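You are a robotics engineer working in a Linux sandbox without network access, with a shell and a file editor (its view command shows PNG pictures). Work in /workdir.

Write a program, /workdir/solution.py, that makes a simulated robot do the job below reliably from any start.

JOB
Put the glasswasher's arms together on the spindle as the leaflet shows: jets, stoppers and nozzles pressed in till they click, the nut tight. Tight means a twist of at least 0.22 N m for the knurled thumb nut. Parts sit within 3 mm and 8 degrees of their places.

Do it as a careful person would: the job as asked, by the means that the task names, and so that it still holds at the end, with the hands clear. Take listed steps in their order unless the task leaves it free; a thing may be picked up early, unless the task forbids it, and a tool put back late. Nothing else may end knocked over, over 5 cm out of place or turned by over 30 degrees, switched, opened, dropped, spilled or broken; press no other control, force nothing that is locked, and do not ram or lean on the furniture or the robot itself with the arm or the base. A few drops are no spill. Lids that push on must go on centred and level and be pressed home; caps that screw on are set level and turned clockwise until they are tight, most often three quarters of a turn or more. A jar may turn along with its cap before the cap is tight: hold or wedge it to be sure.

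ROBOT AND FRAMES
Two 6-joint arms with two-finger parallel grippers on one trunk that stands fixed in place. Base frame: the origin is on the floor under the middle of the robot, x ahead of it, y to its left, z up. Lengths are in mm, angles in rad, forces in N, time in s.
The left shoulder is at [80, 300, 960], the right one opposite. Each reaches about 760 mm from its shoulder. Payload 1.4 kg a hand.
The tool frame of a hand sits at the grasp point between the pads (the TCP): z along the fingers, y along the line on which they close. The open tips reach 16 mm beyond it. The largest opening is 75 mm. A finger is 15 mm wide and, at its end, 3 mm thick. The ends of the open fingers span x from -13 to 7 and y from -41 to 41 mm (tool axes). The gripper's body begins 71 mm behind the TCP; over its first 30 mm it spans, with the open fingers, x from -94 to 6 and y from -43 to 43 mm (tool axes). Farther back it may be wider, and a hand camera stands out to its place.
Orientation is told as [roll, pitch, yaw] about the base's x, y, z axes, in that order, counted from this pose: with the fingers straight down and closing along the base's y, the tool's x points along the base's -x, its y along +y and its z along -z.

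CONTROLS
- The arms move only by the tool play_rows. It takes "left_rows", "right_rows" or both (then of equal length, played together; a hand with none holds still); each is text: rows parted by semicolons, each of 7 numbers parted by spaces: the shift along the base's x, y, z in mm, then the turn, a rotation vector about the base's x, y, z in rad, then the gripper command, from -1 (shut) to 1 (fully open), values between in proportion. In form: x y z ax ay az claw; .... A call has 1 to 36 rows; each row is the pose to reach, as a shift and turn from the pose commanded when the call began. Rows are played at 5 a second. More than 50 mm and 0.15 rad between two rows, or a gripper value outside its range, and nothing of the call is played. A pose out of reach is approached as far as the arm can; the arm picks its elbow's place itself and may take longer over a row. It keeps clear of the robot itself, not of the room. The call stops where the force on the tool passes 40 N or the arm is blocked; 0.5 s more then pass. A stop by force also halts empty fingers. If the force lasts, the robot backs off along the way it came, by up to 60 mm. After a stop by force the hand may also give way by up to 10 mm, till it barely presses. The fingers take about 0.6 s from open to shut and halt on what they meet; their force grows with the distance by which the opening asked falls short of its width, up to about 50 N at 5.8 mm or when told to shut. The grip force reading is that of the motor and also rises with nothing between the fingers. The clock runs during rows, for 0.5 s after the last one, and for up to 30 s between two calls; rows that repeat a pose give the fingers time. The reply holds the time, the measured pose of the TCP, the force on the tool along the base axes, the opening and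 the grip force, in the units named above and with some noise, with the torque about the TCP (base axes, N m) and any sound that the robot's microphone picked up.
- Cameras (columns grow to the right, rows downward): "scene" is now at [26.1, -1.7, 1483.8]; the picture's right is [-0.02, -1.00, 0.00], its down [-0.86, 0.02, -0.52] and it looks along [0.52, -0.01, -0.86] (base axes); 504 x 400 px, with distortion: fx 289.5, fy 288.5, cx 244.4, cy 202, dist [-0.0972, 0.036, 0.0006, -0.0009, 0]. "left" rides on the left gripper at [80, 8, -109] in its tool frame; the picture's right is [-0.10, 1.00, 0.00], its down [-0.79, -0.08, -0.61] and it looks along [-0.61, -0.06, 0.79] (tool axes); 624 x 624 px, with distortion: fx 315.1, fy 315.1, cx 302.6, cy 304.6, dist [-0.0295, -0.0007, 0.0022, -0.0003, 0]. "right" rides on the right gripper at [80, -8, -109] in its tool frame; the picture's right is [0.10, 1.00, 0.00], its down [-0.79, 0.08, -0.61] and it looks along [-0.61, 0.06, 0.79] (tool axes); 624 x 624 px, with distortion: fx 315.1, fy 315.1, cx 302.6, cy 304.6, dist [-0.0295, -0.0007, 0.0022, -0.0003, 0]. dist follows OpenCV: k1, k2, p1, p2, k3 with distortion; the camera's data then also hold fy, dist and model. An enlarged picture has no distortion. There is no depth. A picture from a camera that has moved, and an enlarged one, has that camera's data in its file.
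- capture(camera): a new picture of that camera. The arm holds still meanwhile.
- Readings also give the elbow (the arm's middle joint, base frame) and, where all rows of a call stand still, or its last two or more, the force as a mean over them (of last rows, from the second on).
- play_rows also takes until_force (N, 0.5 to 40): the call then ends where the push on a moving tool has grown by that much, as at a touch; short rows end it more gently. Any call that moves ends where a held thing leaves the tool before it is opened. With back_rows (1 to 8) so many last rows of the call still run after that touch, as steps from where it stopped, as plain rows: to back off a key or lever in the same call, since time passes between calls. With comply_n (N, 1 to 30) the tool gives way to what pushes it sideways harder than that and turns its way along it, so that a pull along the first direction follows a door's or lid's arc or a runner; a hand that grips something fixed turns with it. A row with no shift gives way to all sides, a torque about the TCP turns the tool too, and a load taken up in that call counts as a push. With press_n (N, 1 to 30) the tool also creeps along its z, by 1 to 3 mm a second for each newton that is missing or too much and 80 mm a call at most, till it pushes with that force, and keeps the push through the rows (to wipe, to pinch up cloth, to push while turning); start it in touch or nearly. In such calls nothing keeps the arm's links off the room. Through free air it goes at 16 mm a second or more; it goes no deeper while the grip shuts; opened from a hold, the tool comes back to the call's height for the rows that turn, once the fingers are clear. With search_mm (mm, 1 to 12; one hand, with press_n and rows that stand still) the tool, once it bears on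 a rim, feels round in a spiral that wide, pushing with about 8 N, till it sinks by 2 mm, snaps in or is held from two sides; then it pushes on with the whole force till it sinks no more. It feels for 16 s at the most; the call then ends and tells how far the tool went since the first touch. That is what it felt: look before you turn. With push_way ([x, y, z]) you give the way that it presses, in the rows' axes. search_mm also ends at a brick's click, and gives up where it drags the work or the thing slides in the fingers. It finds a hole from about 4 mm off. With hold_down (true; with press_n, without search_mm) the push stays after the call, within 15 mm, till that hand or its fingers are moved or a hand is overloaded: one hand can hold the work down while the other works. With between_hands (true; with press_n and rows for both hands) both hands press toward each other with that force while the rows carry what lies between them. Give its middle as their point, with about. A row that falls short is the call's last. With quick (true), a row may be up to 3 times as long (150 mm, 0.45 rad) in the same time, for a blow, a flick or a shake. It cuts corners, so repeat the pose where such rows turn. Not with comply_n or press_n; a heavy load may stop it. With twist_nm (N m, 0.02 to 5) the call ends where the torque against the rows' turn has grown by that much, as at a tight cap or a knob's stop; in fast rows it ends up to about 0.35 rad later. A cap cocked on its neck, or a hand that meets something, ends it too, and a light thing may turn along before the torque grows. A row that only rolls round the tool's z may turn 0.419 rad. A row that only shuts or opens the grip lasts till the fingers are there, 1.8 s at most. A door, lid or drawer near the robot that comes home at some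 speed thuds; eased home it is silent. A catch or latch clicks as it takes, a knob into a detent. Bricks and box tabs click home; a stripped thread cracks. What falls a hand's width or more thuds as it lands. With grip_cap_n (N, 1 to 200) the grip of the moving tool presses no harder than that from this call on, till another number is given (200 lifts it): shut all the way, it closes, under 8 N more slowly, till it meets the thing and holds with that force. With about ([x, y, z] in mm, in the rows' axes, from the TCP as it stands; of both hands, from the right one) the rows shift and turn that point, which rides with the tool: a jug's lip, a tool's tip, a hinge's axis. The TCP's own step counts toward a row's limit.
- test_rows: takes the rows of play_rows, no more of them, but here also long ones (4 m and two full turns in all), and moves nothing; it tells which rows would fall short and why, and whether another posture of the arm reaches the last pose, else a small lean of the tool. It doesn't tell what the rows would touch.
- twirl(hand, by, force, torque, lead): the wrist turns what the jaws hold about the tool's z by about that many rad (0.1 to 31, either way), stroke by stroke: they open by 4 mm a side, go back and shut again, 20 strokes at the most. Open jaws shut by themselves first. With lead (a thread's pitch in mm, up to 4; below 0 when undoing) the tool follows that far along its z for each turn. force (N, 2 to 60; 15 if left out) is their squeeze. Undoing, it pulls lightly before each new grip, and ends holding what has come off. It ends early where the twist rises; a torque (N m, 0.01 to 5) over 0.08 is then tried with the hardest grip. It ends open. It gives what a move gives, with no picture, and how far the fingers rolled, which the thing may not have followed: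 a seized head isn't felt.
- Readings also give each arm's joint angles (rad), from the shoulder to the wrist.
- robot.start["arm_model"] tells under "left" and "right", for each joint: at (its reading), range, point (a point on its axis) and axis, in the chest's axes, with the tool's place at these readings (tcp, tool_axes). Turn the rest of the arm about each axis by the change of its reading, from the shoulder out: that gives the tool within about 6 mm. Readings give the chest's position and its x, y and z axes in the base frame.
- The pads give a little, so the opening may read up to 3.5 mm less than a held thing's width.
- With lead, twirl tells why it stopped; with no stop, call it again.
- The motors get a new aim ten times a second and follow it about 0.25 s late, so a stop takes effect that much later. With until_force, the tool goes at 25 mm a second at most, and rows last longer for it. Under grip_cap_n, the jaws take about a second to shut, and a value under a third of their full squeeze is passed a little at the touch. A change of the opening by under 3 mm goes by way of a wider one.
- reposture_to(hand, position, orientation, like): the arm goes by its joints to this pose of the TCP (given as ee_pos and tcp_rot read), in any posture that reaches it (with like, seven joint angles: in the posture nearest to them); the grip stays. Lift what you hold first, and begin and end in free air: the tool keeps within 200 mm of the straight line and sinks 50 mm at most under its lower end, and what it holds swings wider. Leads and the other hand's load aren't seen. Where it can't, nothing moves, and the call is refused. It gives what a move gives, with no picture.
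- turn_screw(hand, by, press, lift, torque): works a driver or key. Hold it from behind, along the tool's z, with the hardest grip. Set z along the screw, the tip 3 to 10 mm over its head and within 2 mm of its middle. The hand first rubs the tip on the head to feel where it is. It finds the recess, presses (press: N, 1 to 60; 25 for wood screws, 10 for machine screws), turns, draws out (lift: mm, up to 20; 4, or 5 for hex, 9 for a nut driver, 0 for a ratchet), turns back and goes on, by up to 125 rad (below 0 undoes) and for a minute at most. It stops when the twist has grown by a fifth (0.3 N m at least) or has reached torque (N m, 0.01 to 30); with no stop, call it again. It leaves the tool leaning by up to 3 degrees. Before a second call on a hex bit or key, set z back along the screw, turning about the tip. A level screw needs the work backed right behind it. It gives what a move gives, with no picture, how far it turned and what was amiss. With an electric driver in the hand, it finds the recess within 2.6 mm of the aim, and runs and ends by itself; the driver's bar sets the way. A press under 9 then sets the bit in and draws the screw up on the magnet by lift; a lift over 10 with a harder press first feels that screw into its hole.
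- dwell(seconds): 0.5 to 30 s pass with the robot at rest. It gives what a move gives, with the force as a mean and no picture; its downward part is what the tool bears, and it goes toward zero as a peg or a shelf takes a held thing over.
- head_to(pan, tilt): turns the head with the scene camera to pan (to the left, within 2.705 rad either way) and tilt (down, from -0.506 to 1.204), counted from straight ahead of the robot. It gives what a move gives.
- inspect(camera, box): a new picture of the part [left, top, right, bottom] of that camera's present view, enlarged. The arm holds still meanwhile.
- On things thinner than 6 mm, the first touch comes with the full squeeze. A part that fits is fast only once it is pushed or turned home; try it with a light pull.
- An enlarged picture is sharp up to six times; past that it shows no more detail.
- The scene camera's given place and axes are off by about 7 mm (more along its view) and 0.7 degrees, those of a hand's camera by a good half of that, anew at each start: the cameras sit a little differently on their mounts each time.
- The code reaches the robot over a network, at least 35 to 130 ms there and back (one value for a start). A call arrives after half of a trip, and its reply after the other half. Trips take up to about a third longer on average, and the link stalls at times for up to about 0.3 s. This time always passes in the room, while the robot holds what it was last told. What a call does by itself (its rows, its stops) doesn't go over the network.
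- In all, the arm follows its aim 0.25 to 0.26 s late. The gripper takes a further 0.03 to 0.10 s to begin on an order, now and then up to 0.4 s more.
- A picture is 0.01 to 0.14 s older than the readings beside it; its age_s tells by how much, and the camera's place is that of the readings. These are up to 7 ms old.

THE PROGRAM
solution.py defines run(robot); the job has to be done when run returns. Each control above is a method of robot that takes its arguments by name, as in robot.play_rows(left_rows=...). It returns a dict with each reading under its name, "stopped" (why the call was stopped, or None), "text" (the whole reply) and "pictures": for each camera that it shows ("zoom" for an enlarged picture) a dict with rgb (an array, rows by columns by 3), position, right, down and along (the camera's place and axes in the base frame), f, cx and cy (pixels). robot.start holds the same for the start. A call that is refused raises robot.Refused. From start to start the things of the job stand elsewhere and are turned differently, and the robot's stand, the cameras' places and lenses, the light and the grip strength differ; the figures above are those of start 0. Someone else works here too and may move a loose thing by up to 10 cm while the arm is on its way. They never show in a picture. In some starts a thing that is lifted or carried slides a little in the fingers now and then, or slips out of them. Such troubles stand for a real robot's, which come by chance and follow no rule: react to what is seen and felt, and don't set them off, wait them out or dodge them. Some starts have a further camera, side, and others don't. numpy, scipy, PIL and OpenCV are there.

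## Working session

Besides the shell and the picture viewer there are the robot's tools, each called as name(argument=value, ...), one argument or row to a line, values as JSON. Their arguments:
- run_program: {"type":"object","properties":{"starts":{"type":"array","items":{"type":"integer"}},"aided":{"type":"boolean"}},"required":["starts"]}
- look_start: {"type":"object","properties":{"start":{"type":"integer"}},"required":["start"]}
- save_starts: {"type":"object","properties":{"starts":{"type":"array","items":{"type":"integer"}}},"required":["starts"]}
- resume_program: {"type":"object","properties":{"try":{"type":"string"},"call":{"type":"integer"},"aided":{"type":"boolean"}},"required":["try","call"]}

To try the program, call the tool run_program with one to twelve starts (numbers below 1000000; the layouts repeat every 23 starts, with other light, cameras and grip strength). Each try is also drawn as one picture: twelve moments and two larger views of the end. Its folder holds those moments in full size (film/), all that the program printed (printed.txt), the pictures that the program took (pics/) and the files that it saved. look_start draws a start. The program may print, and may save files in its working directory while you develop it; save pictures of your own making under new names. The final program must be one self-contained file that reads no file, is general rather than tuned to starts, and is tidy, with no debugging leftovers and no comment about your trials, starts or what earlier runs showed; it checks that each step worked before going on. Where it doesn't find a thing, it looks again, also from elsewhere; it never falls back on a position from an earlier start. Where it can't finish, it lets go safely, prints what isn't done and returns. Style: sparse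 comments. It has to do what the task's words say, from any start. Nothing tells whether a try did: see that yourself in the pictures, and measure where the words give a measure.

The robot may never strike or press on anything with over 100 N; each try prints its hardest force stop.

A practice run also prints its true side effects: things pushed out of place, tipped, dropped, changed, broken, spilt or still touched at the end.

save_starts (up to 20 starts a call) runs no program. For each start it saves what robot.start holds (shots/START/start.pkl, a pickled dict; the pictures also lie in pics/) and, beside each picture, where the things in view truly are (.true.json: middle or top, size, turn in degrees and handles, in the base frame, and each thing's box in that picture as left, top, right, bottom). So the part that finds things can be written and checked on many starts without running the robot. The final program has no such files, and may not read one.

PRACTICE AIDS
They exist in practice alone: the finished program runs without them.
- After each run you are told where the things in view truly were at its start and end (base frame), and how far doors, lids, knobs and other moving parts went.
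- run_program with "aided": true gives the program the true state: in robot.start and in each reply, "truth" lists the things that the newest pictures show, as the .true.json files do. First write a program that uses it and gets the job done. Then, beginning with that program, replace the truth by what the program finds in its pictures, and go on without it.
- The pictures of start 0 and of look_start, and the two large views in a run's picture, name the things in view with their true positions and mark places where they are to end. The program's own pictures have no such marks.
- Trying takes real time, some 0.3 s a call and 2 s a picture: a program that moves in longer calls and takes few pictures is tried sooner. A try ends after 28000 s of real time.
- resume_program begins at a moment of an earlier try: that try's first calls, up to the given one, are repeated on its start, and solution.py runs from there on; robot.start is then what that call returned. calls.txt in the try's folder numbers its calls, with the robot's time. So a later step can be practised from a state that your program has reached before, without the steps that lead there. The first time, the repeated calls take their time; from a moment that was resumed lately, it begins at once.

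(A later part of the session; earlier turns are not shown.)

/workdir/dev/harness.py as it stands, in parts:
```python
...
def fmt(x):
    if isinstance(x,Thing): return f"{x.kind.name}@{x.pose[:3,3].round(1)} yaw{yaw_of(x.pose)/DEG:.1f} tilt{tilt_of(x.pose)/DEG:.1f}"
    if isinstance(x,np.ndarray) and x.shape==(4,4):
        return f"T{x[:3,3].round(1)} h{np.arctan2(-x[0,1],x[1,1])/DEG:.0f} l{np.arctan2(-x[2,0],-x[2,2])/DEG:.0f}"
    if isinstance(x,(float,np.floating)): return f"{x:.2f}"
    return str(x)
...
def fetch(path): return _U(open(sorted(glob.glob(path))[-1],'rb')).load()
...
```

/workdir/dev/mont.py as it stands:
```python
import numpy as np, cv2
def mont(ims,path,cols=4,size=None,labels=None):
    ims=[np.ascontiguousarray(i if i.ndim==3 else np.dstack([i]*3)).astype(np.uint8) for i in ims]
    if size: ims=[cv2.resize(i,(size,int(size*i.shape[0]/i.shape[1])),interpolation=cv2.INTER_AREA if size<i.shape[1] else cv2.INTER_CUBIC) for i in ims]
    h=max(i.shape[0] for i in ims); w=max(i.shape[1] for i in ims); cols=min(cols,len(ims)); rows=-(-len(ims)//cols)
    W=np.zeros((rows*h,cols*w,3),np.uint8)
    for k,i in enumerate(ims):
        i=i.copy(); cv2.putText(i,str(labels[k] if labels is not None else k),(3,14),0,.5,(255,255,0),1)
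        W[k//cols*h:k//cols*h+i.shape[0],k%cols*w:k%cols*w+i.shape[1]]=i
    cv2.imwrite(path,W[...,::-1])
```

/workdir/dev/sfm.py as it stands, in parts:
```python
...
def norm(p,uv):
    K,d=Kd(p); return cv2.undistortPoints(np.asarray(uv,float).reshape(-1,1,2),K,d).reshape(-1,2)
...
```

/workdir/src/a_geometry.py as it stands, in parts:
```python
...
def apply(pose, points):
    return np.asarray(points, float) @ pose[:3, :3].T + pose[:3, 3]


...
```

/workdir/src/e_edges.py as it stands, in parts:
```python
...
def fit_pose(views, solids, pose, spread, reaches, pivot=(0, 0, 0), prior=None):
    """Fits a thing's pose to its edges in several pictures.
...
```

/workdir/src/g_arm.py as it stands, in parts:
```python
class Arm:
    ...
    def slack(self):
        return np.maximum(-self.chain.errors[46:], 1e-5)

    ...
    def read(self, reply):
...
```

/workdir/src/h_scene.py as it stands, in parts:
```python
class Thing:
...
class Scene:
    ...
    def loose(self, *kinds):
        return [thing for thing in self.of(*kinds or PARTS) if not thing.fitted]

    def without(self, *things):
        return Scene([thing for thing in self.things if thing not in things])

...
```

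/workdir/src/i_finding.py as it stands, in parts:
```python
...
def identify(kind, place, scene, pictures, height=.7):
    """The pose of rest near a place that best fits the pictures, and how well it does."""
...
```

```bash
cd /workdir && git status 2>/dev/null | head -3; mkdir -p old && cp -r src old/src_043 && sed -n 95,186p src/a_geometry.py && grep -n "def covered" -A22 src/*.py | cut -d- -f2- | head -40; cat dev/t_rev.py
```

```text
    return np.asarray(points, float) @ pose[:3, :3].T + pose[:3, 3]


def moved(pose, shift=(0, 0, 0), rotation=(0, 0, 0)):
    return frame(turn(rotation) @ pose[:3, :3], pose[:3, 3] + shift)


def gap(pose, origin):
    """Shift and rotation vector that lead from origin to pose."""
    return np.r_[pose[:3, 3] - origin[:3, 3], turn_of(pose[:3, :3] @ origin[:3, :3].T)]


def tool_axes(heading, lean, roll=0.):
    """With lean > 0 the fingers point forward along the heading; without roll they close level."""
    return turn(heading * UP) @ turn([roll, 0, 0]) @ turn([0, -lean, 0]) @ TOOL_DOWN


def lean_of(tool):
    return np.arctan2(-tool[2, 0], -tool[2, 2])


def tip_onto(a, b):
    """Smallest rotation that takes direction a to b."""
    axis = np.cross(a, b)
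    if norm(axis) < 1e-9:
        return np.eye(3) if a @ b > 0 else turn(np.pi * unit(np.cross(a, [.6, .8, .1])))
    return turn(unit(axis) * np.arctan2(norm(axis), a @ b))


def tilt_of(pose):
    return np.arccos(np.clip(pose[2, 2], -1, 1))


def remoteness(points):
    """The level distance from the nearer shoulder."""
    return np.hypot(points[..., 0] - 60, np.abs(points[..., 1]) - 300)


class Picture:
    """A hand camera's picture; pose is the best estimate of the camera's true pose."""

    blocked = None  # a mask of the pixels whose edges are to be ignored

    def __init__(self, data, side, joints, play, opening):
        self.rgb = np.asarray(data["rgb"], np.uint8)
        self.side, self.joints, self.play, self.opening = side, joints, play, opening
        self.f = data["f"]
        self.matrix = np.array([[self.f, 0, data["cx"]], [0, data.get("fy", self.f), data["cy"]], [0, 0, 1.]])
        self.dist = np.array(data.get("dist", np.zeros(5)), float)
        axes = nearest_rotation(np.c_[data["right"], data["down"], data["along"]])
        self.read = frame(axes, data["position"])
        self.pose = self.read.copy()
        self.tool = None
        self.size = vec(self.rgb.shape[1], self.rgb.shape[0])

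    @property
    def eye(self):
        return self.pose[:3, 3]

    def local(self, points):
        return (np.asarray(points, float) - self.eye) @ self.pose[:3, :3]

    def project(self, points):
        p = self.local(points)
        depth = np.maximum(p[..., 2], 1.)
        x, y = np.clip(p[..., 0] / depth, -2, 2), np.clip(p[..., 1] / depth, -2, 2)
        if self.dist.any():
            k1, k2, p1, p2, k3 = self.dist
            r2 = x * x + y * y
            s = 1 + r2 * (k1 + r2 * (k2 + r2 * k3))
            x, y = (x * s + 2 * p1 * x * y + p2 * (r2 + 2 * x * x),
                    y * s + 2 * p2 * x * y + p1 * (r2 + 2 * y * y))
        k = self.matrix
        return np.stack([x * k[0, 0] + k[0, 2], y * k[1, 1] + k[1, 2]], -1)

    def normalise(self, pixels):
        pixels = np.asarray(pixels, float).reshape(-1, 1, 2)
        return cv2.undistortPoints(pixels, self.matrix, self.dist).reshape(-1, 2)

    def rays(self, pixels):
        xy = self.normalise(pixels)
        return unit(np.c_[xy, np.ones(len(xy))]) @ self.pose[:3, :3].T

    def shows(self, pixels, margin=2):
        return ((pixels >= margin) & (pixels <= self.size - 1 - margin)).all(-1)


def sample(image, pixels):
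    pixels = np.asarray(pixels, np.float32)
    flat = pixels.reshape(-1, pixels.shape[-2], 2)
    values = cv2.remap(image, flat, None, cv2.INTER_LINEAR, borderMode=cv2.BORDER_REPLICATE)
    return values.reshape(pixels.shape[:-1] + image.shape[2:])
src/f_calibration.py:3:def covered(picture, things=(), grow=5):
4-    """Mask of the pixels that the gripper, or one of these (solids, pose) pairs, may cover."""
5-    mask = np.zeros(picture.rgb.shape[:2], np.uint8)
6-    for solids, pose in [(gripper(picture.opening)[:-2], picture.tool), *things]:
7-        for solid in solids:
8-            points = apply(pose, solid.points)
9-            points = points[picture.local(points)[:, 2] > 5]
10-            if len(points):
11-                cv2.fillConvexPoly(mask, cv2.convexHull(picture.project(points).round().astype(np.int32)), 1)
12-    return cv2.dilate(mask, np.ones((2 * grow + 1,) * 2, np.uint8))
13-
14-
15-def gripper_grey(picture):
16-    """The gripper's colour, which serves as the reference for neutral grey and for brightness."""
17-    patch = [(x, side * (picture.opening / 2 + y), z) for side in (-1, 1)
18-             for x, y, z in ((5, 9, -35), (5, 12, -45), (5, 18, -45), (5, 14, -40))]
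19-    return np.median(sample(picture.rgb, picture.project(apply(picture.tool, patch))[None])[0], 0) + np.float32(6)
20-
21-
22-def fit_fingers(chain, pictures):
23-    """Finds where the fingers truly are from the one thing that all of a hand's pictures share."""
24-    still = copy(pictures[0])
25-    still.rgb = np.median([picture.rgb for picture in pictures], 0).astype(np.uint8)
exec(open('/workdir/dev/lib.py').read())
job,P=fetch('runs/035_start6/keep/0327_review.pkl')
th=min(job.scene.of(BLUE),key=lambda t:norm(t.middle[:2]-[348,182])); sc=job.scene.without(th); kind=BLUE
middle=th.middle
views=sc.views(P,np.r_[middle[:2],750],kind.radius+3); print(len(views),[round(norm(v[0].eye-middle)) for v in views])
ims=[]
for start in rests(kind,middle,sc)[:3]:
    spread=slack(kind,start,4,1.5); pose,share,_=fit_pose(views,kind.solids,start,spread,(5,3,1.5),kind.centre); print(fmt(Thing(kind,pose)),share,filling(views,kind,pose))
    if not ims:
      for p,h in views:
        im=cv2.resize(gam(p.rgb),None,fx=5,fy=5,interpolation=cv2.INTER_CUBIC); draw(im,p,kind.solids,pose,h,k=5,spacing=1.5); u=(p.project(middle)*5).astype(int).clip(120,3000); ims.append(flip(im[u[1]-120:u[1]+120,u[0]-120:u[0]+120]))
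mont(ims,'/tmp/m.png',cols=6,size=240,labels=['']*len(ims))
```

```bash
cd /workdir && cat > dev/t_rev2.py <<'E'
exec(open('/workdir/dev/lib.py').read())
for f in sorted(glob.glob('runs/04[03]_start*/keep/*_review.pkl')):
    d=os.path.dirname(f); n=int(os.path.basename(f)[:4])
    steps=[s for s in sorted(glob.glob(d+'/*_step.pkl')) if int(os.path.basename(s)[:4])<n]
    if not steps: continue
    try: job=fetch(steps[-1]); _,P=fetch(f)
    except Exception as e: print(f,repr(e)[:60]); continue
    rows=[]
    for th in job.scene.loose():
        others=job.scene.without(th); kind=th.kind
        views=others.views(P,th.middle,kind.radius*.7)
        if len(views)<3: continue
        _note=note; note=lambda *a:None
        pose,share=identify(kind,th.pose,others,P); note=_note
        old=fit_pose(views,kind.solids,th.pose,slack(kind,th.pose,1.5),(2.5,1.5),kind.centre)[1]
        ch=norm(apply(pose,kind.centre)-th.middle)>2.5 or pose[:3,2]@th.pose[:3,2]<.95
        if ch or share<.25 or old<.4: print(f[5:17],n,fmt(th),'->',fmt(Thing(kind,pose)).split('@')[1],f'old {old:.2f} new {share:.2f}',[round(norm(v[0].eye-th.middle)) for v in views][:3],flush=True)
E
time python3 dev/t_rev2.py 2>&1 | sed -e 's/yaw[-0-9.]* //g'
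```

```text
040_start10/ 203 nozzle@[ 435. -135.  740.] tilt0.0 -> [ 436.2 -139.   740.1] tilt0.0 old 0.16 new 0.28 [325, 383, 422]
040_start10/ 203 stopper@[ 387.1 -407.4  739.7] tilt0.0 -> [ 390.6 -417.4  750.3] tilt90.0 old 0.55 new 0.57 [256, 355, 394]
040_start10/ 458 stopper@[360. -90. 740.] tilt0.0 -> [350.3 -85.8 750. ] tilt88.8 old 0.45 new 0.66 [287, 356, 395]
040_start12/ 109 yellow jet@[544.8  86.3 745.1] tilt0.1 -> [544.8  86.3 745.1] tilt0.1 old 0.01 new 0.00 [289, 327, 334]
040_start12/ 109 nozzle@[ 651.6 -304.9  746.4] tilt88.3 -> [ 637.4 -314.8  746.9] tilt90.0 old 0.59 new 0.62 [527, 600, 647]
040_start12/ 460 rinse arm@[563.8 309.4 787.2] tilt1.5 -> [563.8 301.3 739.6] tilt12.7 old 0.31 new 0.37 [285, 297, 307]
040_start12/ 771 nozzle@[ 673.1 -266.4  775.7] tilt0.6 -> [ 673.1 -266.4  775.7] tilt0.6 old 0.04 new 0.00 [365, 378, 392]
040_start12/ 771 nozzle@[ 637.4 -314.8  746.9] tilt90.0 -> [ 651.1 -305.3  746.6] tilt89.7 old 0.21 new 0.61 [374, 377, 379]
040_start13/ 432 bush@[534.8 205.4 853.4] tilt0.9 -> [534.8 205.4 853.4] tilt0.9 old 0.12 new 0.00 [214, 233, 257]
040_start14/ 137 blue jet@[376.   15.3 739.6] tilt0.1 -> [377.5  17.5 740.4] tilt0.0 old 0.65 new 0.70 [281, 290, 314]
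040_start14/ 137 blue jet@[515.1 -47.6 782.4] tilt24.2 -> [515.1 -47.6 782.4] tilt24.2 old 0.04 new 0.00 [264, 305, 319]
040_start14/ 221 blue jet@[ 431.5 -500.6  778.5] tilt0.2 -> [ 431.5 -500.6  778.5] tilt0.2 old 0.02 new 0.00 [282, 283, 365]
040_start14/ 221 blue jet@[497.5 112.7 748. ] tilt89.9 -> [495.9 109.8 747.9] tilt90.7 old 0.72 new 0.68 [468, 634, 667]
040_start14/ 323 yellow jet@[ 325.9 -189.4  740.3] tilt0.0 -> [ 325.9 -189.4  740.3] tilt0.0 old 0.00 new 0.00 [342, 349, 396]
040_start16/ 156 nozzle@[589.2 -91.7 745.6] tilt0.1 -> [581.7 -99.4 752. ] tilt90.3 old 0.09 new 0.16 [308, 343, 349]
040_start16/ 190 nozzle@[591.2 -93.  751. ] tilt90.1 -> [608.3 -79.8 752.1] tilt90.3 old 0.13 new 0.24 [315, 353, 361]
040_start16/ 226 blue jet@[ 619.9 -569.7  740.2] tilt0.0 -> [ 620.  -567.   740.2] tilt0.0 old 0.62 new 0.52 [420, 549, 681]
040_start16/ 226 nozzle@[ 617.9 -442.5  740.1] tilt0.0 -> [ 617.3 -439.8  740.1] tilt0.0 old 0.59 new 0.61 [367, 459, 586]
040_start16/ 226 nozzle@[589.3 -85.2 752.1] tilt90.4 -> [589.3 -85.2 752.1] tilt90.4 old 0.04 new 0.00 [320, 363, 405]
040_start16/ 535 rinse arm@[600.6 215.1 789.2] tilt2.8 -> [593.8 214.6 739.5] tilt0.5 old 0.35 new 0.66 [295, 316, 330]
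040_start16/ 535 nozzle@[ 617.3 -439.8  740.1] tilt0.0 -> [ 618.  -443.7  740.3] tilt0.0 old 0.58 new 0.67 [585, 751, 882]
040_start16/ 535 nozzle@[352.9 156.3 746.8] tilt91.8 -> [356.  151.9 746.8] tilt90.4 old 0.26 new 0.58 [373, 439, 446]
040_start18/ 162 nozzle@[ 405.2 -313.7  746.5] tilt10.8 -> [ 407.4 -315.   739.9] tilt0.0 old 0.30 new 0.79 [298, 304, 325]
040_start18/ 162 sleeve@[606.7 362.8 740. ] tilt0.2 -> [603.7 348.4 752.2] tilt89.1 old 0.73 new 0.76 [807, 926, 1057]
040_start18/ 483 sleeve@[612.4 377.9 753.5] tilt92.8 -> [607.3 364.4 739.9] tilt0.0 old 0.16 new 0.20 [314, 346, 362]
040_start3/k 903 nozzle@[479.8 -38.5 739.8] tilt0.1 -> [479.8 -38.5 739.8] tilt0.1 old 0.06 new 0.00 [304, 337, 338]
040_start7/k 410 rinse arm@[364.8 163.9 802.5] tilt0.4 -> [365.8 165.5 803.1] tilt0.4 old 0.30 new 0.30 [256, 297, 307]
040_start7/k 491 rinse arm@[452.7  28.4 902. ] tilt1.4 -> [454.3  32.9 741.4] tilt3.5 old 0.31 new 0.36 [194, 194, 204]
043_start101 116 rinse arm@[491.  258.9 739.5] tilt0.2 -> [490.2 261.8 741.6] tilt12.5 old 0.54 new 0.61 [266, 293, 410]
043_start45/ 123 nozzle@[538.6 -25.6 745.1] tilt0.0 -> [538.6 -25.6 745.1] tilt0.0 old 0.01 new 0.00 [316, 346, 361]
043_start47/ 811 nozzle@[510.2  88.1 740. ] tilt0.1 -> [510.2  88.1 740. ] tilt0.1 old 0.01 new 0.00 [322, 353, 389]
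043_start47/ 890 nozzle@[378.2 -73.1 778.6] tilt0.5 -> [378.2 -73.1 778.6] tilt0.5 old 0.00 new 0.00 [254, 259, 334]
043_start50/ 396 nozzle@[ 665.3 -405.5  740. ] tilt0.0 -> [ 665.5 -406.2  761.1] tilt180.0 old 0.52 new 0.54 [743, 983, 1115]
043_start51/ 316 rinse arm@[440.2 139.2 740. ] tilt0.0 -> [439.6 134.9 734.8] tilt8.8 old 0.61 new 0.68 [260, 413, 664]
043_start51/ 316 yellow jet@[ 597.7 -528.9  740.3] tilt0.0 -> [ 597.7 -528.9  740.3] tilt0.0 old 0.00 new 0.00 [350, 386, 387]
043_start51/ 459 rinse arm@[439.6 134.9 734.8] tilt8.8 -> [440.6 140.7 739.4] tilt5.7 old 0.44 new 0.63 [334, 361, 395]
043_start51/ 459 nozzle@[ 597.1 -444.8  739.9] tilt0.0 -> [ 601.9 -455.6  747.2] tilt90.2 old 0.53 new 0.60 [582, 1008, 1132]
043_start51/ 459 nozzle@[ 459.1 -381.1  740.2] tilt0.0 -> [ 455.1 -376.   747.2] tilt90.2 old 0.48 new 0.54 [474, 660, 934]
043_start51/ 459 nut@[ 642.8 -311.6  740.3] tilt0.1 -> [ 646.6 -316.8  757.8] tilt90.5 old 0.55 new 0.62 [528, 889, 1020]
043_start63/ 106 blue jet@[546.6  41.7 745. ] tilt0.0 -> [546.6  41.7 745. ] tilt0.0 old 0.01 new 0.00 [317, 361, 369]
043_start63/ 414 stopper@[ 649.2 -161.3  899.8] tilt2.0 -> [ 649.2 -161.3  899.8] tilt2.0 old 0.00 new 0.00 [264, 388, 431]
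043_start63/ 461 stopper@[660.2 -29.9 750.1] tilt92.3 -> [660.2 -29.9 750.1] tilt92.3 old 0.01 new 0.00 [370, 419, 458]
043_start63/ 496 stopper@[701.2 -15.4 758.8] tilt180.0 -> [701.2 -15.4 758.8] tilt180.0 old 0.01 new 0.00 [395, 426, 445]
real	1m0.698s
user	1m0.567s
sys	0m0.196s
```

```bash
cd /workdir && grep -a "tumble\|found rinse" runs/043_start50/log.txt | sed -e 's/rinse arm@//g' | cut -c1-150; grep -ah "found rinse\|found wash" runs/04[0-3]_start*/log.txt | awk '{print $5, $(NF-1), $NF}' | sort | awk '{a[$1]=a[$1]" "$3($2!="tilt0.0"&&$2!="tilt0.1"&&$2!="tilt0.2"&&$2!="tilt0.3"?"("$2")":"")} END{for(k in a) print k, a[k]}'; grep -ah "review rinse\|review wash" runs/0[34]*_start*/log.txt | cut -c1-120
```

```text
[56 t100 c58]   tumble [701.5 377.2 740. ] yaw72.7 tilt0.0 -> [701.6 376.9 739.1] yaw73.9 tilt1.8 0.54
[56 t100 c59]   tumble [701.5 377.2 762.4] yaw72.7 tilt180.0 -> [707.5 375.  763.2] yaw72.9 tilt146.4 0.57
[56 t100 c59]   tumble [690.5 380.6 757. ] yaw72.7 tilt90.0 -> [696.3 378.5 759.7] yaw73.5 tilt125.3 0.62
[56 t100 c60]   tumble [712.5 373.7 757. ] yaw72.7 tilt90.0 -> [710.7 374.1 749.2] yaw72.7 tilt54.7 0.61
[56 t100 c60] found [696.3 378.5 759.7] yaw73.5 tilt125.3 0.62
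[396 t816 c180]   tumble [700.  377.5 740. ] yaw72.0 tilt0.0 -> [701.4 377.2 738.8] yaw72.4 tilt0.4 0.55
[396 t816 c181]   tumble [700.  377.5 762.4] yaw72.0 tilt180.0 -> [708.3 377.1 763. ] yaw72.2 tilt148.6 0.52
[396 t816 c181]   tumble [689.1 381.1 757. ] yaw72.0 tilt90.0 -> [697.9 379.6 758.8] yaw72.4 tilt128.6 0.57
[396 t816 c182]   tumble [710.9 373.9 757. ] yaw72.0 tilt90.0 -> [711.6 375.4 747.1] yaw72.2 tilt50.7 0.56
rinse  0.57 0.58 0.59 0.60 0.61 0.62 0.62 0.63 0.63 0.63 0.65 0.66 0.66 0.66 0.69 0.69 0.69 0.71 0.71 0.72 0.72 0.72 0.72 0.74 0.60 0.61 0.65 0.67 0.68 0.69 0.69 0.70 0.70 0.71 0.74 0.60 0.60 0.62 0.71 0.62(tilt125.3)
wash  0.79 0.79 0.81 0.83 0.84 0.84 0.84 0.85 0.86 0.86 0.86 0.86 0.88 0.88 0.89 0.90 0.90 0.90 0.90 0.90 0.76 0.81 0.84 0.85 0.85 0.85 0.85 0.86 0.87 0.87 0.87 0.88 0.88 0.89 0.89 0.89 0.90 0.91 0.91 0.86 0.87 0.88
[114 t269 c122] review wash arm@[591.3 256.8 740.2] yaw-19.4 tilt0.2 0.85 lacking []
[681 t1471 c277] review rinse arm@[500.5 368.4 739.1] yaw-1.1 tilt0.2 0.62 lacking []
[151 t373 c139] review wash arm@[393.5 239.5 740. ] yaw8.1 tilt0.2 0.73 lacking []
[210 t531 c177] review wash arm@[393.2 239.1 739.9] yaw7.5 tilt0.1 0.77 lacking []
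[268 t693 c219] review wash arm@[395.3 240.8 740.1] yaw9.0 tilt0.1 0.74 lacking []
[207 t517 c193] review wash arm@[612.6 196.9 740.4] yaw-0.2 tilt0.1 0.84 lacking []
[106 t249 c109] review wash arm@[492.8 182.6 740.2] yaw8.6 tilt0.2 0.76 lacking []
[460 t1058 c319] review rinse arm@[556.8 295.9 739.5] yaw3.4 tilt0.2 0.60 lacking []
[535 t1284 c382] review rinse arm@[593.7 214.6 739.5] yaw-1.9 tilt0.1 0.66 lacking []
[410 t896 c195] review rinse arm@[386.4 241.  739.2] yaw9.2 tilt0.2 0.62 lacking []
[491 t1060 c224] review rinse arm@[399.1  49.9 740.4] yaw12.4 tilt0.8 0.61 lacking []
[396 t816 c182] review rinse arm@[701.3 377.2 738.9] yaw72.7 tilt0.2 0.55 lacking []
[459 t975 c1395] review rinse arm@[441.1 139.3 739.5] yaw-1.5 tilt0.1 0.61 lacking []
```

```bash
cd /workdir && cat src/k_plans.py
```

```text
PAD = np.array([(6, 16), (-7, 16), (-18, 1), (-28, -10.5), (6, -10.5)])
HEADINGS = np.arange(-180, 180, 15) * DEG


def pad_point(lean, depth):
    """The point of the tool that lies amid the pads, at a depth above their lowest corner."""
    ahead, up = vec(-np.cos(lean), np.sin(lean)), vec(-np.sin(lean), -np.cos(lean))
    heights = PAD @ up - (PAD @ up).min() - depth
    cuts = [a + (b - a) * p / (p - q)
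            for a, b, p, q in zip(PAD, np.roll(PAD, -1, 0), heights, np.roll(heights, -1)) if p * q < 0]
    middle, corner = np.mean(cuts, 0), PAD[heights.argmin()]
    off = (middle - corner) @ ahead
    if abs(lean) > 20 * DEG:
        middle = middle - ahead * (off - np.clip(off, -4, 4))
    return vec(middle[0], 0, middle[1])


def sites(kind, pose):
    """Where a thing can be gripped: point, depth of the fingertips below it, width, headings, cost."""
    low, high = kind.waist
    if not kind.round and not abs(pose[2, 2]) > .7:
        hub = kind.solids[1]
        yield apply(pose, hub.centre) + (hub.high[1] - 9) * UP, 6, hub.high[2], yaw_of(pose) + vec(0, np.pi), 0.
    elif not kind.round:
        along = yaw_of(pose) + vec(0, np.pi)
        width, hub = 2 * kind.solids[0].high[1], kind.solids[1].high[1]
        height, depth = (11, 7.5) if pose[2, 2] > 0 else (kind.solids[0].low[2] + 6.5, 4)
        for x in (hub + 13, 66, 100)[:3 if kind is WASH else 2]:
            for side in (-1, 1):
                yield apply(pose, [side * x, 0, height]), depth, width, along, kind.weight * x / 65
        for askew in np.unique(np.outer((-1, 1), (0, 7, 12, 17, 24, 33, 42))) * DEG:
            yield apply(pose, [0, 0, height + 1]), depth + 1, 2 * hub, along + askew, .8 + askew ** 2
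            if kind is WASH and .2 < abs(askew) < .5 and pose[2, 2] > 0:
                yield apply(pose, [0, 0, 16]), 5.5, 2 * hub, along + askew, 1.2 + askew ** 2
    elif abs(pose[2, 2]) < .7:
        along, depth = np.arctan2(pose[1, 2], pose[0, 2]) + vec(0, np.pi), min(kind.radius - 1.8, 6)
        for shift in (0, 2, 3.5, 5.5, 7.5) if kind.stem else (0, 2, 3.5):
            yield apply(pose, [0, 0, (low + high) / 2 + shift]), depth, 2 * kind.radius, along, shift / 5
        yield apply(pose, kind.centre), depth, kind.height, along + np.pi / 2, 1.
    else:
        ends = sorted(apply(pose, [(0, 0, low), (0, 0, high)]), key=lambda point: point[2])
        depth = min(high - low - 5, 8)
        yield ends[1] + (3.3 + (high - low) // 20 * 4) * unit(ends[0] - ends[1]), depth, 2 * kind.radius, HEADINGS, 0.


def towing_sites(kind, pose):
    for ring in kind.solids[2:]:
        yield apply(pose, ring.centre + 1.2 * UP), 2.8, 2 * ring.high[1], HEADINGS, abs(ring.centre[0]) / 100


def squeezed(kind, hold, site):
    """How a thing that lies thus between the pads sits once they have shut on a point of it."""
    hold = hold.copy()
    point, axis = apply(hold, site), hold[:3, 2]
    hold[:3, :3] = tip_onto(axis, unit(axis * ([0, 1, 0] if abs(axis[1]) > .7 else [1, 0, 1]))) @ hold[:3, :3]
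    return moved(hold, point * [1, 0, 1] - apply(hold, site))


class Grasp:
    def __init__(self, hand, thing, pose, tool, pinch, width, cost):
        self.hand, self.thing, self.pose = hand, thing, pose
        self.tool, self.pinch, self.width, self.cost = tool, pinch, width, cost
        self.site = apply(inverse(pose) @ tool, pinch)
        self.hold = squeezed(thing.kind, inverse(tool) @ pose, self.site)
        self.opening = self.lift = self.cramped = None

    def updated(self, within):
        """The tool's pose for the thing as it is now known to lie."""
        site, change = apply(self.tool, self.pinch), self.thing.pose @ inverse(self.pose)
        shift, swivel = apply(change, site) - site, turn_of(change[:3, :3])
        if norm(shift) > within or norm(swivel) > 15 * DEG:
            raise Trouble("it lies otherwise")
        return level(site + shift, swivel[2]) @ level(-site) @ self.tool


class Goal:
    """Where a thing is to go. It comes down from rise above there and may be let go up to drop above there."""

    play = 3.5  # how far each finger opens to let go
    retreat = 0.  # how far the fingers then draw back before they rise
    spare = 0.  # how much reach the arm needs beyond it
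    leans = (-np.pi, np.pi)

    def __init__(self, kind, poses, rise=30., drop=0.):
        self.kind, self.poses, self.rise, self.drop = kind, poses, rise, drop

    def tools(self, hold):
        """The tool's poses that would put the held thing there, each with a cost of its own."""
        tools = [pose @ inverse(hold) for pose in self.poses]
        if self.kind.round:
            centre, tool = self.poses[0][:3, 3], tools[0]
            headings = HEADINGS - np.arctan2(-tool[0, 1], tool[1, 1]) if abs(tool[2, 1]) < .5 else []
            tools = [level(centre, heading) @ level(-centre) @ tool for heading in headings]
        return [(0., tool) for tool in tools]


class Insertion(Goal):
    """A seat, which the fingers must come at fairly steeply unless it is very far."""

    spare = 10.

    @property
    def leans(self):
        return vec(-15, 56 if remoteness(self.poses[0][:3, 3]) < 680 else 66) * DEG


class Stopover(Goal):
    """A free place on the table. A round part may be set down there a little aslant."""

    play = 7.

    def tools(self, hold):
        if not self.kind.round:
            return super().tools(hold)
        rest, tools = self.poses[0], []
        upright = rest[2, 2] > .7
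        for lean in np.arange(-40, 53, 3) * DEG:
            axis = tool_axes(0, lean) @ hold[:3, 2]
            slant = (np.arccos(np.clip(axis[2], -1, 1)) - tilt_of(rest)) / DEG / (8 if upright else 25)
            if abs(slant) < 1:
                for heading in HEADINGS if upright else [np.angle(complex(*rest[:2, 2]) / complex(*axis[:2]))]:
                    tool = frame(tool_axes(heading, lean))
                    shift = apply(rest, self.kind.centre) - apply(tool @ hold, self.kind.centre)
                    shift[2] = TABLE - (self.kind.skin @ (tool @ hold)[2, :3]).min() - (tool @ hold)[2, 3]
                    tools.append((3 * slant ** 2, moved(tool, shift)))
        return tools


class Rollover(Goal):
    """A free place where an arm is set down on edge, so that it tips on by a quarter turn."""

    play, retreat = 2.5, 30.


def posture_cost(hand, tool):
    """How awkward a pose is for the arm; None if it is plainly out of reach."""
    q = hand.chain.angles(frame(tool[:3, :3], tool[:3, 3] - hand.chain.errors[:3]))
    if q is None or (room := hand.chain.room(q)) < -.15:
        return None
    lean = np.arccos(np.clip(-tool[2, 2], -1, 1))
    return (lean / .6) ** 2 * .5 + .3 * q[5] ** 2 + 5 * (max(lean - .8, 0) + max(.3 - room, 0) + max(.9 - q[2], 0))


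def hidden(hand, scene, tool, point):
    """Whether something stands between a hand's camera and a point."""
    eye = hand.camera_at(tool).eye
    return scene.clearance(np.linspace(eye, point + 22 * unit(eye - point), 30), within=5.) < 2


class Planner:
    """Chooses the hand, the grip and the way of putting down. A bold one also tries crooked grips and tight spots."""

    LEANS = vec(0, 12, 22, 30, 38, 45, 49, 52, -12, -22) * DEG
    BACKWARD, FLAT = vec(-33, -28) * DEG, vec(57, 62) * DEG

    def __init__(self, hands, scene, shunned=(), bold=False):
        self.hands, self.scene, self.shunned, self.bold = hands, scene, shunned, bold
        self.known_grasps, self.known_costs, self.known_puts = {}, {}, {}

    def grasps(self, thing, where=sites):
        """The grasps of a thing that seem within reach, the easiest first."""
        if (thing, where) not in self.known_grasps:
            self.known_grasps[thing, where] = sorted(self.all_grasps(thing, where), key=lambda grasp: grasp.cost)
        return self.known_grasps[thing, where]

    def all_grasps(self, thing, where):
        kind = thing.kind
        leans = self.LEANS if thing.upright else np.r_[self.LEANS, self.BACKWARD]
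        rolls, offsets, swivels = [0], [0], [0]
        if self.bold and kind.round and abs(thing.pose[2, 2]) > .7:
            rolls, offsets = (-24, -12, 0, 12, 24), (-3, 0, 3)
        elif self.bold and kind.round:
            rolls, swivels = (-16, 0, 16), (-28, -14, 0, 14, 28)
        for pose in [thing.pose] + [flipped(kind, thing.pose)] * (kind is SLEEVE and not thing.upright):
            for (point, depth, width, headings, cost), lean, offset in product(where(kind, pose), leans, offsets):
                pinch = pad_point(lean, depth) + offset * vec(-np.cos(lean), 0, np.sin(lean))
                for hand, heading, swivel, roll in product(self.hands, headings, swivels, rolls):
                    axes = tool_axes(heading + swivel * DEG, lean, roll * DEG)
                    tool = frame(axes, point - axes @ pinch)
                    if (awkward := posture_cost(hand, tool)) is not None:
                        failed = sum(norm(off[:3]) < 12 and norm(off[3:]) < .4
                                     for off in (gap(tool, other) for other in self.shunned))
                        extra = awkward + 2 * failed + (abs(roll) + abs(swivel)) / 40 + abs(offset) / 6
                        if failed < 3:
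                            yield Grasp(hand, thing, pose, tool, pinch, width, cost + extra)

    def tightness(self, grasp):
        """The cost of a grasp's tight spots, or None if it cannot be had."""
        if grasp not in self.known_costs:
            self.known_costs[grasp] = self.check_grasp(grasp)
        return self.known_costs[grasp]

    def check_grasp(self, grasp):
        """Also fills in how far the fingers open, from where they come and whether that way is cramped."""
        hand, tool, kind = grasp.hand, grasp.tool, grasp.thing.kind
        others = self.scene.without(grasp.thing)
        least = -.7 if self.bold else .7
        if hand.clearance(others, tool, grasp.width + 6) < least or (q := hand.chain.reach(tool)) is None:
            return None
        for play in (7, 4.5, 3):
            grasp.opening = grasp.width + 2 * play
            room = hand.clearance(others, tool, grasp.opening, q)
            if room > (1.4 if play > 3 else least):
                break
        else:
            return None
        if hand.clearance(Scene([grasp.thing]), tool, grasp.opening, table=False) < .3:
            return None
        if not kind.round:
            points, ways, _ = gripper_skin()
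            shut = apply(inverse(grasp.hold), points + grasp.width * ways)
            beside = [solid for solid in kind.solids[:2] if 2 * solid.high[1] != grasp.width]
            if any(solid.distance(shut).min() < 1.5 for solid in beside):
                return None
        for way in (UP, unit(UP - tool[:3, 2]), -tool[:3, 2], unit(UP * .3 - tool[:3, 2] * [1, 1, 0])):
            grasp.lift = 4 * UP + 36 * way
            poses = [moved(tool, grasp.lift * share) for share in (1, .3, .6)]
            if hand.chain.reach(poses[0]) is None:
                continue
            rooms = [hand.clearance(others, pose, grasp.opening) for pose in poses]
            dragged = min(others.clearance(apply(pose @ grasp.hold, kind.skin)) for pose in poses)
            if min(rooms) > min(room, 2) - .3 and dragged > -1:
                blind = hidden(hand, others, poses[0], apply(tool, [0, 0, 10]))
                grasp.cramped = min(rooms) < 4
                close = max(1.8 - room, 0) * (1 + 2 * self.bold) + max(8 - rooms[0], 0) / 4
                return (7 - play) / 4 + close + 1.5 * blind + .3 * (way is not UP)
        return None

    def check_put(self, hand, thing, hold, width, tool, goal):
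        """The cost of putting down with this pose of the tool, and the height of letting go; or None."""
        key = (hand.side, goal, *(tool[:3] * [50, 50, 50, 2]).round().ravel())
        if key not in self.known_puts:
            self.known_puts[key] = None
            others = self.scene.without(thing)
            lowest, tightest, elbow = None, 15., np.pi
            for height in np.linspace(goal.rise, 0, int(goal.rise / 9) + 1):
                pose = moved(tool, height * UP)
                q = hand.chain.reach(pose)
                room = -1 if q is None else hand.clearance(others, pose, width + 2 * goal.play, q)
                if height == 0 and room > -.5:
                    room = min(room, hand.clearance(others, moved(pose, self.bold * UP), width - 2))
                if room < (.4 if height == 0 else 1.5) - .8 * self.bold:
                    break
                lowest, tightest, elbow = height, min(tightest, room + 5 * (height == 0)), min(elbow, q[2])
            if lowest is not None and lowest <= goal.drop and hand.has_spare(tool, goal.spare / (1 + 2 * self.bold)):
                above = moved(tool, max(goal.rise - 15, 0) * UP)
                blind = hidden(hand, others, above, (above @ hold)[:3, 3])
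                falling = lowest / 25 + 2 * (lowest > 0 and not thing.kind.round)
                self.known_puts[key] = falling + max(6 - tightest, 0) / 3 + 2 * blind + 5 * max(.9 - elbow, 0), lowest
        return self.known_puts[key]

    def put(self, hand, thing, hold, width, goal, bound=np.inf):
        """The best (cost, pose of the tool at the goal, height of letting go), or None."""
        low, high = goal.leans + self.bold * vec(-7, 7) * DEG
        options = [(cost + awkward, tool) for cost, tool in goal.tools(hold)
                   if low <= lean_of(tool) <= high and (awkward := posture_cost(hand, tool)) is not None]
        best = None
        for cost, tool in sorted(options, key=lambda option: option[0]):
            if cost >= bound:
                break
            checked = self.check_put(hand, thing, hold, width, tool, goal)
            if checked and cost + checked[0] < bound:
                bound = cost + checked[0]
                best = bound, tool, checked[1]
        return best

    def move(self, things, goal, bound=np.inf):
        """The best (cost, grasp) that takes one of the things to the goal, or anywhere if there is none; or None."""
        best, puts = None, {}
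        for grasp in sorted((grasp for thing in things for grasp in self.grasps(thing)), key=lambda grasp: grasp.cost):
            if grasp.cost >= bound:
                break
            if self.known_costs.get(grasp, 0) is None:
                continue
            shape = grasp.hold[:3] * [50, 50, 50, 2]
            key = (grasp.hand.side, *shape[:, 2 * grasp.thing.kind.round:].round().ravel())
            if key not in puts:
                puts[key] = self.put(grasp.hand, grasp.thing, grasp.hold, grasp.width, goal, bound - grasp.cost) if goal else [0.]
            if puts[key] is None or grasp.cost + puts[key][0] >= bound or self.tightness(grasp) is None:
                continue
            if (cost := grasp.cost + self.tightness(grasp) + puts[key][0]) < bound:
                bound, best = cost, (cost, grasp)
        return best

    def onward(self, thing, pose, goal):
        """What move would tell if the thing lay at another pose."""
        there = Thing(thing.kind, pose)
        return Planner(self.hands, self.scene.without(thing).plus(there)).move([there], goal)

    def stopovers(self, thing, spots, way="upright"):
        """Places to set a thing down, spread over the roomiest of these spots."""
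        kind, others = thing.kind, self.scene.without(thing)
        rooms = np.min([other.distance(spots + height * UP, 110.) for other in others.things for height in (6, 45)], 0)
        merits = rooms - np.maximum(remoteness(spots) - 400, 0) / 4 - np.abs(spots[:, 1]) / 12
        merits[(rooms < min(kind.radius + 18, 40)) | (spots[:, 0] < (0 if kind.round else 350))] = -np.inf
        while merits.max() > -np.inf:
            spot = spots[merits.argmax()]
            merits[norm(spots - spot) < 55] = -np.inf
            if not kind.round:
                rolls = {"upright": [0], "lying": [110, -110] if thing.pose[2, 2] < -.7 else [28, -28]}[way]
                for yaw in vec(0, 25, -25, 50, -50, 75, -75, 90) * DEG:
                    if others.clearance(apply(level(spot, yaw), kind.skin), table=False) > 10:
                        poses = [resting(kind, spot, yaw + end, roll=roll * DEG) for end in (0, np.pi) for roll in rolls]
                        yield (Stopover if way == "upright" else Rollover)(kind, poses)
            elif way == "upright":
                yield Stopover(kind, [level(spot)])
            else:
                for yaw in vec(0, 180, 40, -40, 140, -140, 90, -90) * DEG:
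                    yield Stopover(kind, [resting(kind, spot, yaw, np.pi / 2)])

    def relay(self, thing, goal, spots, future):
        """The best (cost, grasp, stopover) that brings a thing nearer to its goal; or None.

        The stopover stays clear of what the future scene holds. A part may be laid down there for the sake
        of a steeper grasp, or so that it can be stood up next time. An overturned arm is rolled on.
        """
        if self.move([thing], None) is None:
            return None
        kind, later = thing.kind, Planner(self.hands, future)
        if kind.round:
            ways = [("upright", True, 14), ("lying", True, 32)]
            ways += [("upright", False, 14), ("lying", False, 32)] * (not thing.upright)
        else:
            ways = [("upright", True, 40)] if thing.pose[2, 2] > .7 else [("lying", False, 60)]
        for way, direct, count in ways:
            found = []
            for stopover in islice((later if kind.round else self).stopovers(thing, spots, way), count):
                if first := self.move([thing], stopover):
                    rest = stopover.poses[0]
                    spot = np.r_[apply(rest, kind.centre)[:2], TABLE]
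                    if direct:
                        second = (self if goal else later).onward(thing, rest, goal)
                    elif kind.round and way == "lying":
                        second = self.onward(thing, rest, Stopover(kind, [level(spot)]))
                    else:
                        second = [0.]
                    if second:
                        found.append((first[0] + second[0], first[1], stopover))
                if len(found) == 4:
                    break
            if found:
                return min(found, key=lambda option: option[0])
        return None

    def tow(self, thing, goal):
        """A grasp on a socket, and the change of place that draws a far arm to where it can be lifted; or None."""
        others = self.scene.without(thing)
        grasps = (grasp for grasp in self.grasps(thing, towing_sites) if self.tightness(grasp) is not None)
        for grasp in islice(grasps, 6):
            site = apply(grasp.tool, grasp.pinch)
            ways = sorted(product((40, 70, 110), (0, .7, -.7), (0, .3, -.3, .6, -.6)), key=lambda w: w[0] + 150 * abs(w[2]))
            for length, aside, yaw in ways:
                shift = length * turn(aside * UP) @ grasp.hand.inward(site)
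                changes = [level(site + share * shift, share * yaw) @ level(-site) for share in np.linspace(1, .1, 10)]
                if all(grasp.hand.chain.reach(change @ grasp.tool) is not None
                       and others.clearance(apply(change @ thing.pose, thing.kind.skin), table=False) > 8
                       and grasp.hand.clearance(others, change @ grasp.tool, grasp.opening) > 4 for change in changes):
                    if self.onward(thing, changes[0] @ thing.pose, goal):
                        return grasp, changes[::-1]
        return None

    def touches(self, thing, rolls=(0,)):
        """Each hand, pose and fingertip point with which the shut fingers seem to reach a part's top, the easiest first."""
        top, options = thing.top, []
        for hand, heading, lean, roll in product(self.hands, HEADINGS, np.r_[self.LEANS, self.FLAT], rolls):
            axes, tip = tool_axes(heading, lean, roll * DEG), pad_point(lean, .3) - [0, 2.8 * np.sign(roll), 0]
            tool = frame(axes, top - axes @ tip)
            if (awkward := posture_cost(hand, tool)) is not None:
                change = gap(tool, hand.pose)
                options.append((awkward + abs(roll) / 30 + (norm(change[:3]) > 100) + norm(change[3:]) / 2, hand, tool, tip))
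        return [option[1:] for option in sorted(options, key=lambda option: option[0])]

    def press(self, thing):
        """The hand, pose and fingertip point with which to press on a plug."""
        others = self.scene.without(thing)
        for hand, tool, tip in self.touches(thing):
            if (hand.has_spare(tool, Insertion.spare) and hand.fits(others, [tool, moved(tool, 20 * UP)], 0, 2)
                    and not hidden(hand, others, tool, thing.middle)):
                return hand, tool, tip
        raise Trouble("no room to press on it")

    def escapes(self, thing):
        """The free ways along which a part may be pushed, with their lengths; first those that end where it can be gripped."""
        kind, others, skin, options = thing.kind, self.scene.without(thing), apply(thing.pose, thing.kind.skin), []
        for way in circle(1, 0, count=24):
            for length in (25, 40, 60):
                if min(others.clearance(skin + (length - back) * way + UP) for back in (0, 8, 16)) < -1:
                    break
                place = thing.middle + length * way
                place[2] = others.ground(place[None])[0]
                toppled = resting(kind, place, np.arctan2(way[1], way[0]), np.pi / 2)
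                pose = toppled if kind.stem and thing.upright else moved(thing.pose, length * way)
                free = self.onward(thing, pose, None)
                options.append((remoteness(place) / 2 + (length if free else 200), way, length))
                if free:
                    break
        return [option[1:] for option in sorted(options, key=lambda option: option[0])]

    def sweep(self, thing, hand, tool, way, length):
        """The merit and the first and last pose of the lowest sweep from behind a part, given a touch of its top; or None."""
        others, fingers = self.scene.without(thing), gripper_skin()[0]
        fingers, depths = fingers[fingers[:, 2] > -25], np.linspace(2 * (thing.top - thing.middle)[2] - 5, 2, 5)
        for depth in depths:
            starts = (moved(tool, -back * way - depth * UP) for back in range(8, 36, 2))
            start = next((pose for pose in starts if thing.distance(apply(pose, fingers), 3.).min() > 2), None)
            if start is None or not hand.fits(others, [moved(start, rise * UP) for rise in (0, 12, 25)], 0, .5):
                continue
            for deeper in depths[depths >= depth]:
                end = moved(tool, (length - 3) * way - deeper * UP)
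                poses = [moved(start, share * gap(end, start)[:3]) for share in (1, .5, .25, .75, 0)]
                if hand.fits(others, poses + [moved(end, 20 * UP)], 0, .5):
                    room = min(hand.clearance(others, pose, 0) for pose in poses)
                    return 2 * min(room, 4) + min(depth, 8) + deeper / 2 + 4 * abs(way @ tool[:3, 1]), start, end
        return None

    def rake(self, thing):
        """The first and last pose, hand and fingertip point of a sweep that takes a part out of a nook; or None."""
        others, rolls = self.scene.without(thing), (0, 25, -25, 40, -40, 50, -50, 60, -60)
        touches = list(islice(((hand, tool, tip) for hand, tool, tip in self.touches(thing, rolls)
                               if hand.fits(others, [moved(tool, -2 * UP)], 0, .5)), 40))
        for way, length in self.escapes(thing)[:16]:
            options = [(*plan, hand, tip) for hand, tool, tip in touches
                       if (plan := self.sweep(thing, hand, tool, way, length))]
            if options:
                return max(options, key=lambda option: option[0])[1:]
        return None

    def blockers(self, things, goal):
        """Loose parts that stand in the way of moving one of the things, the nearest first."""
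        loose = [other for other in self.scene.loose() if other not in things]
        bare = Planner(self.hands, self.scene.without(*loose))
        plan = bare.move(things, goal) or bare.move(things, None)
        if plan is None:
            return []
        grasp = plan[1]
        tools = [grasp.tool, moved(grasp.tool, grasp.lift / 2)]
        if goal and (put := bare.put(grasp.hand, grasp.thing, grasp.hold, grasp.width, goal)):
            tools.append(moved(put[1], put[2] * UP))
        rooms = [min(grasp.hand.clearance(Scene([other]), tool, grasp.opening, table=False) for tool in tools)
                 for other in loose]
        return [loose[k] for k in np.argsort(rooms) if rooms[k] < 3]
```

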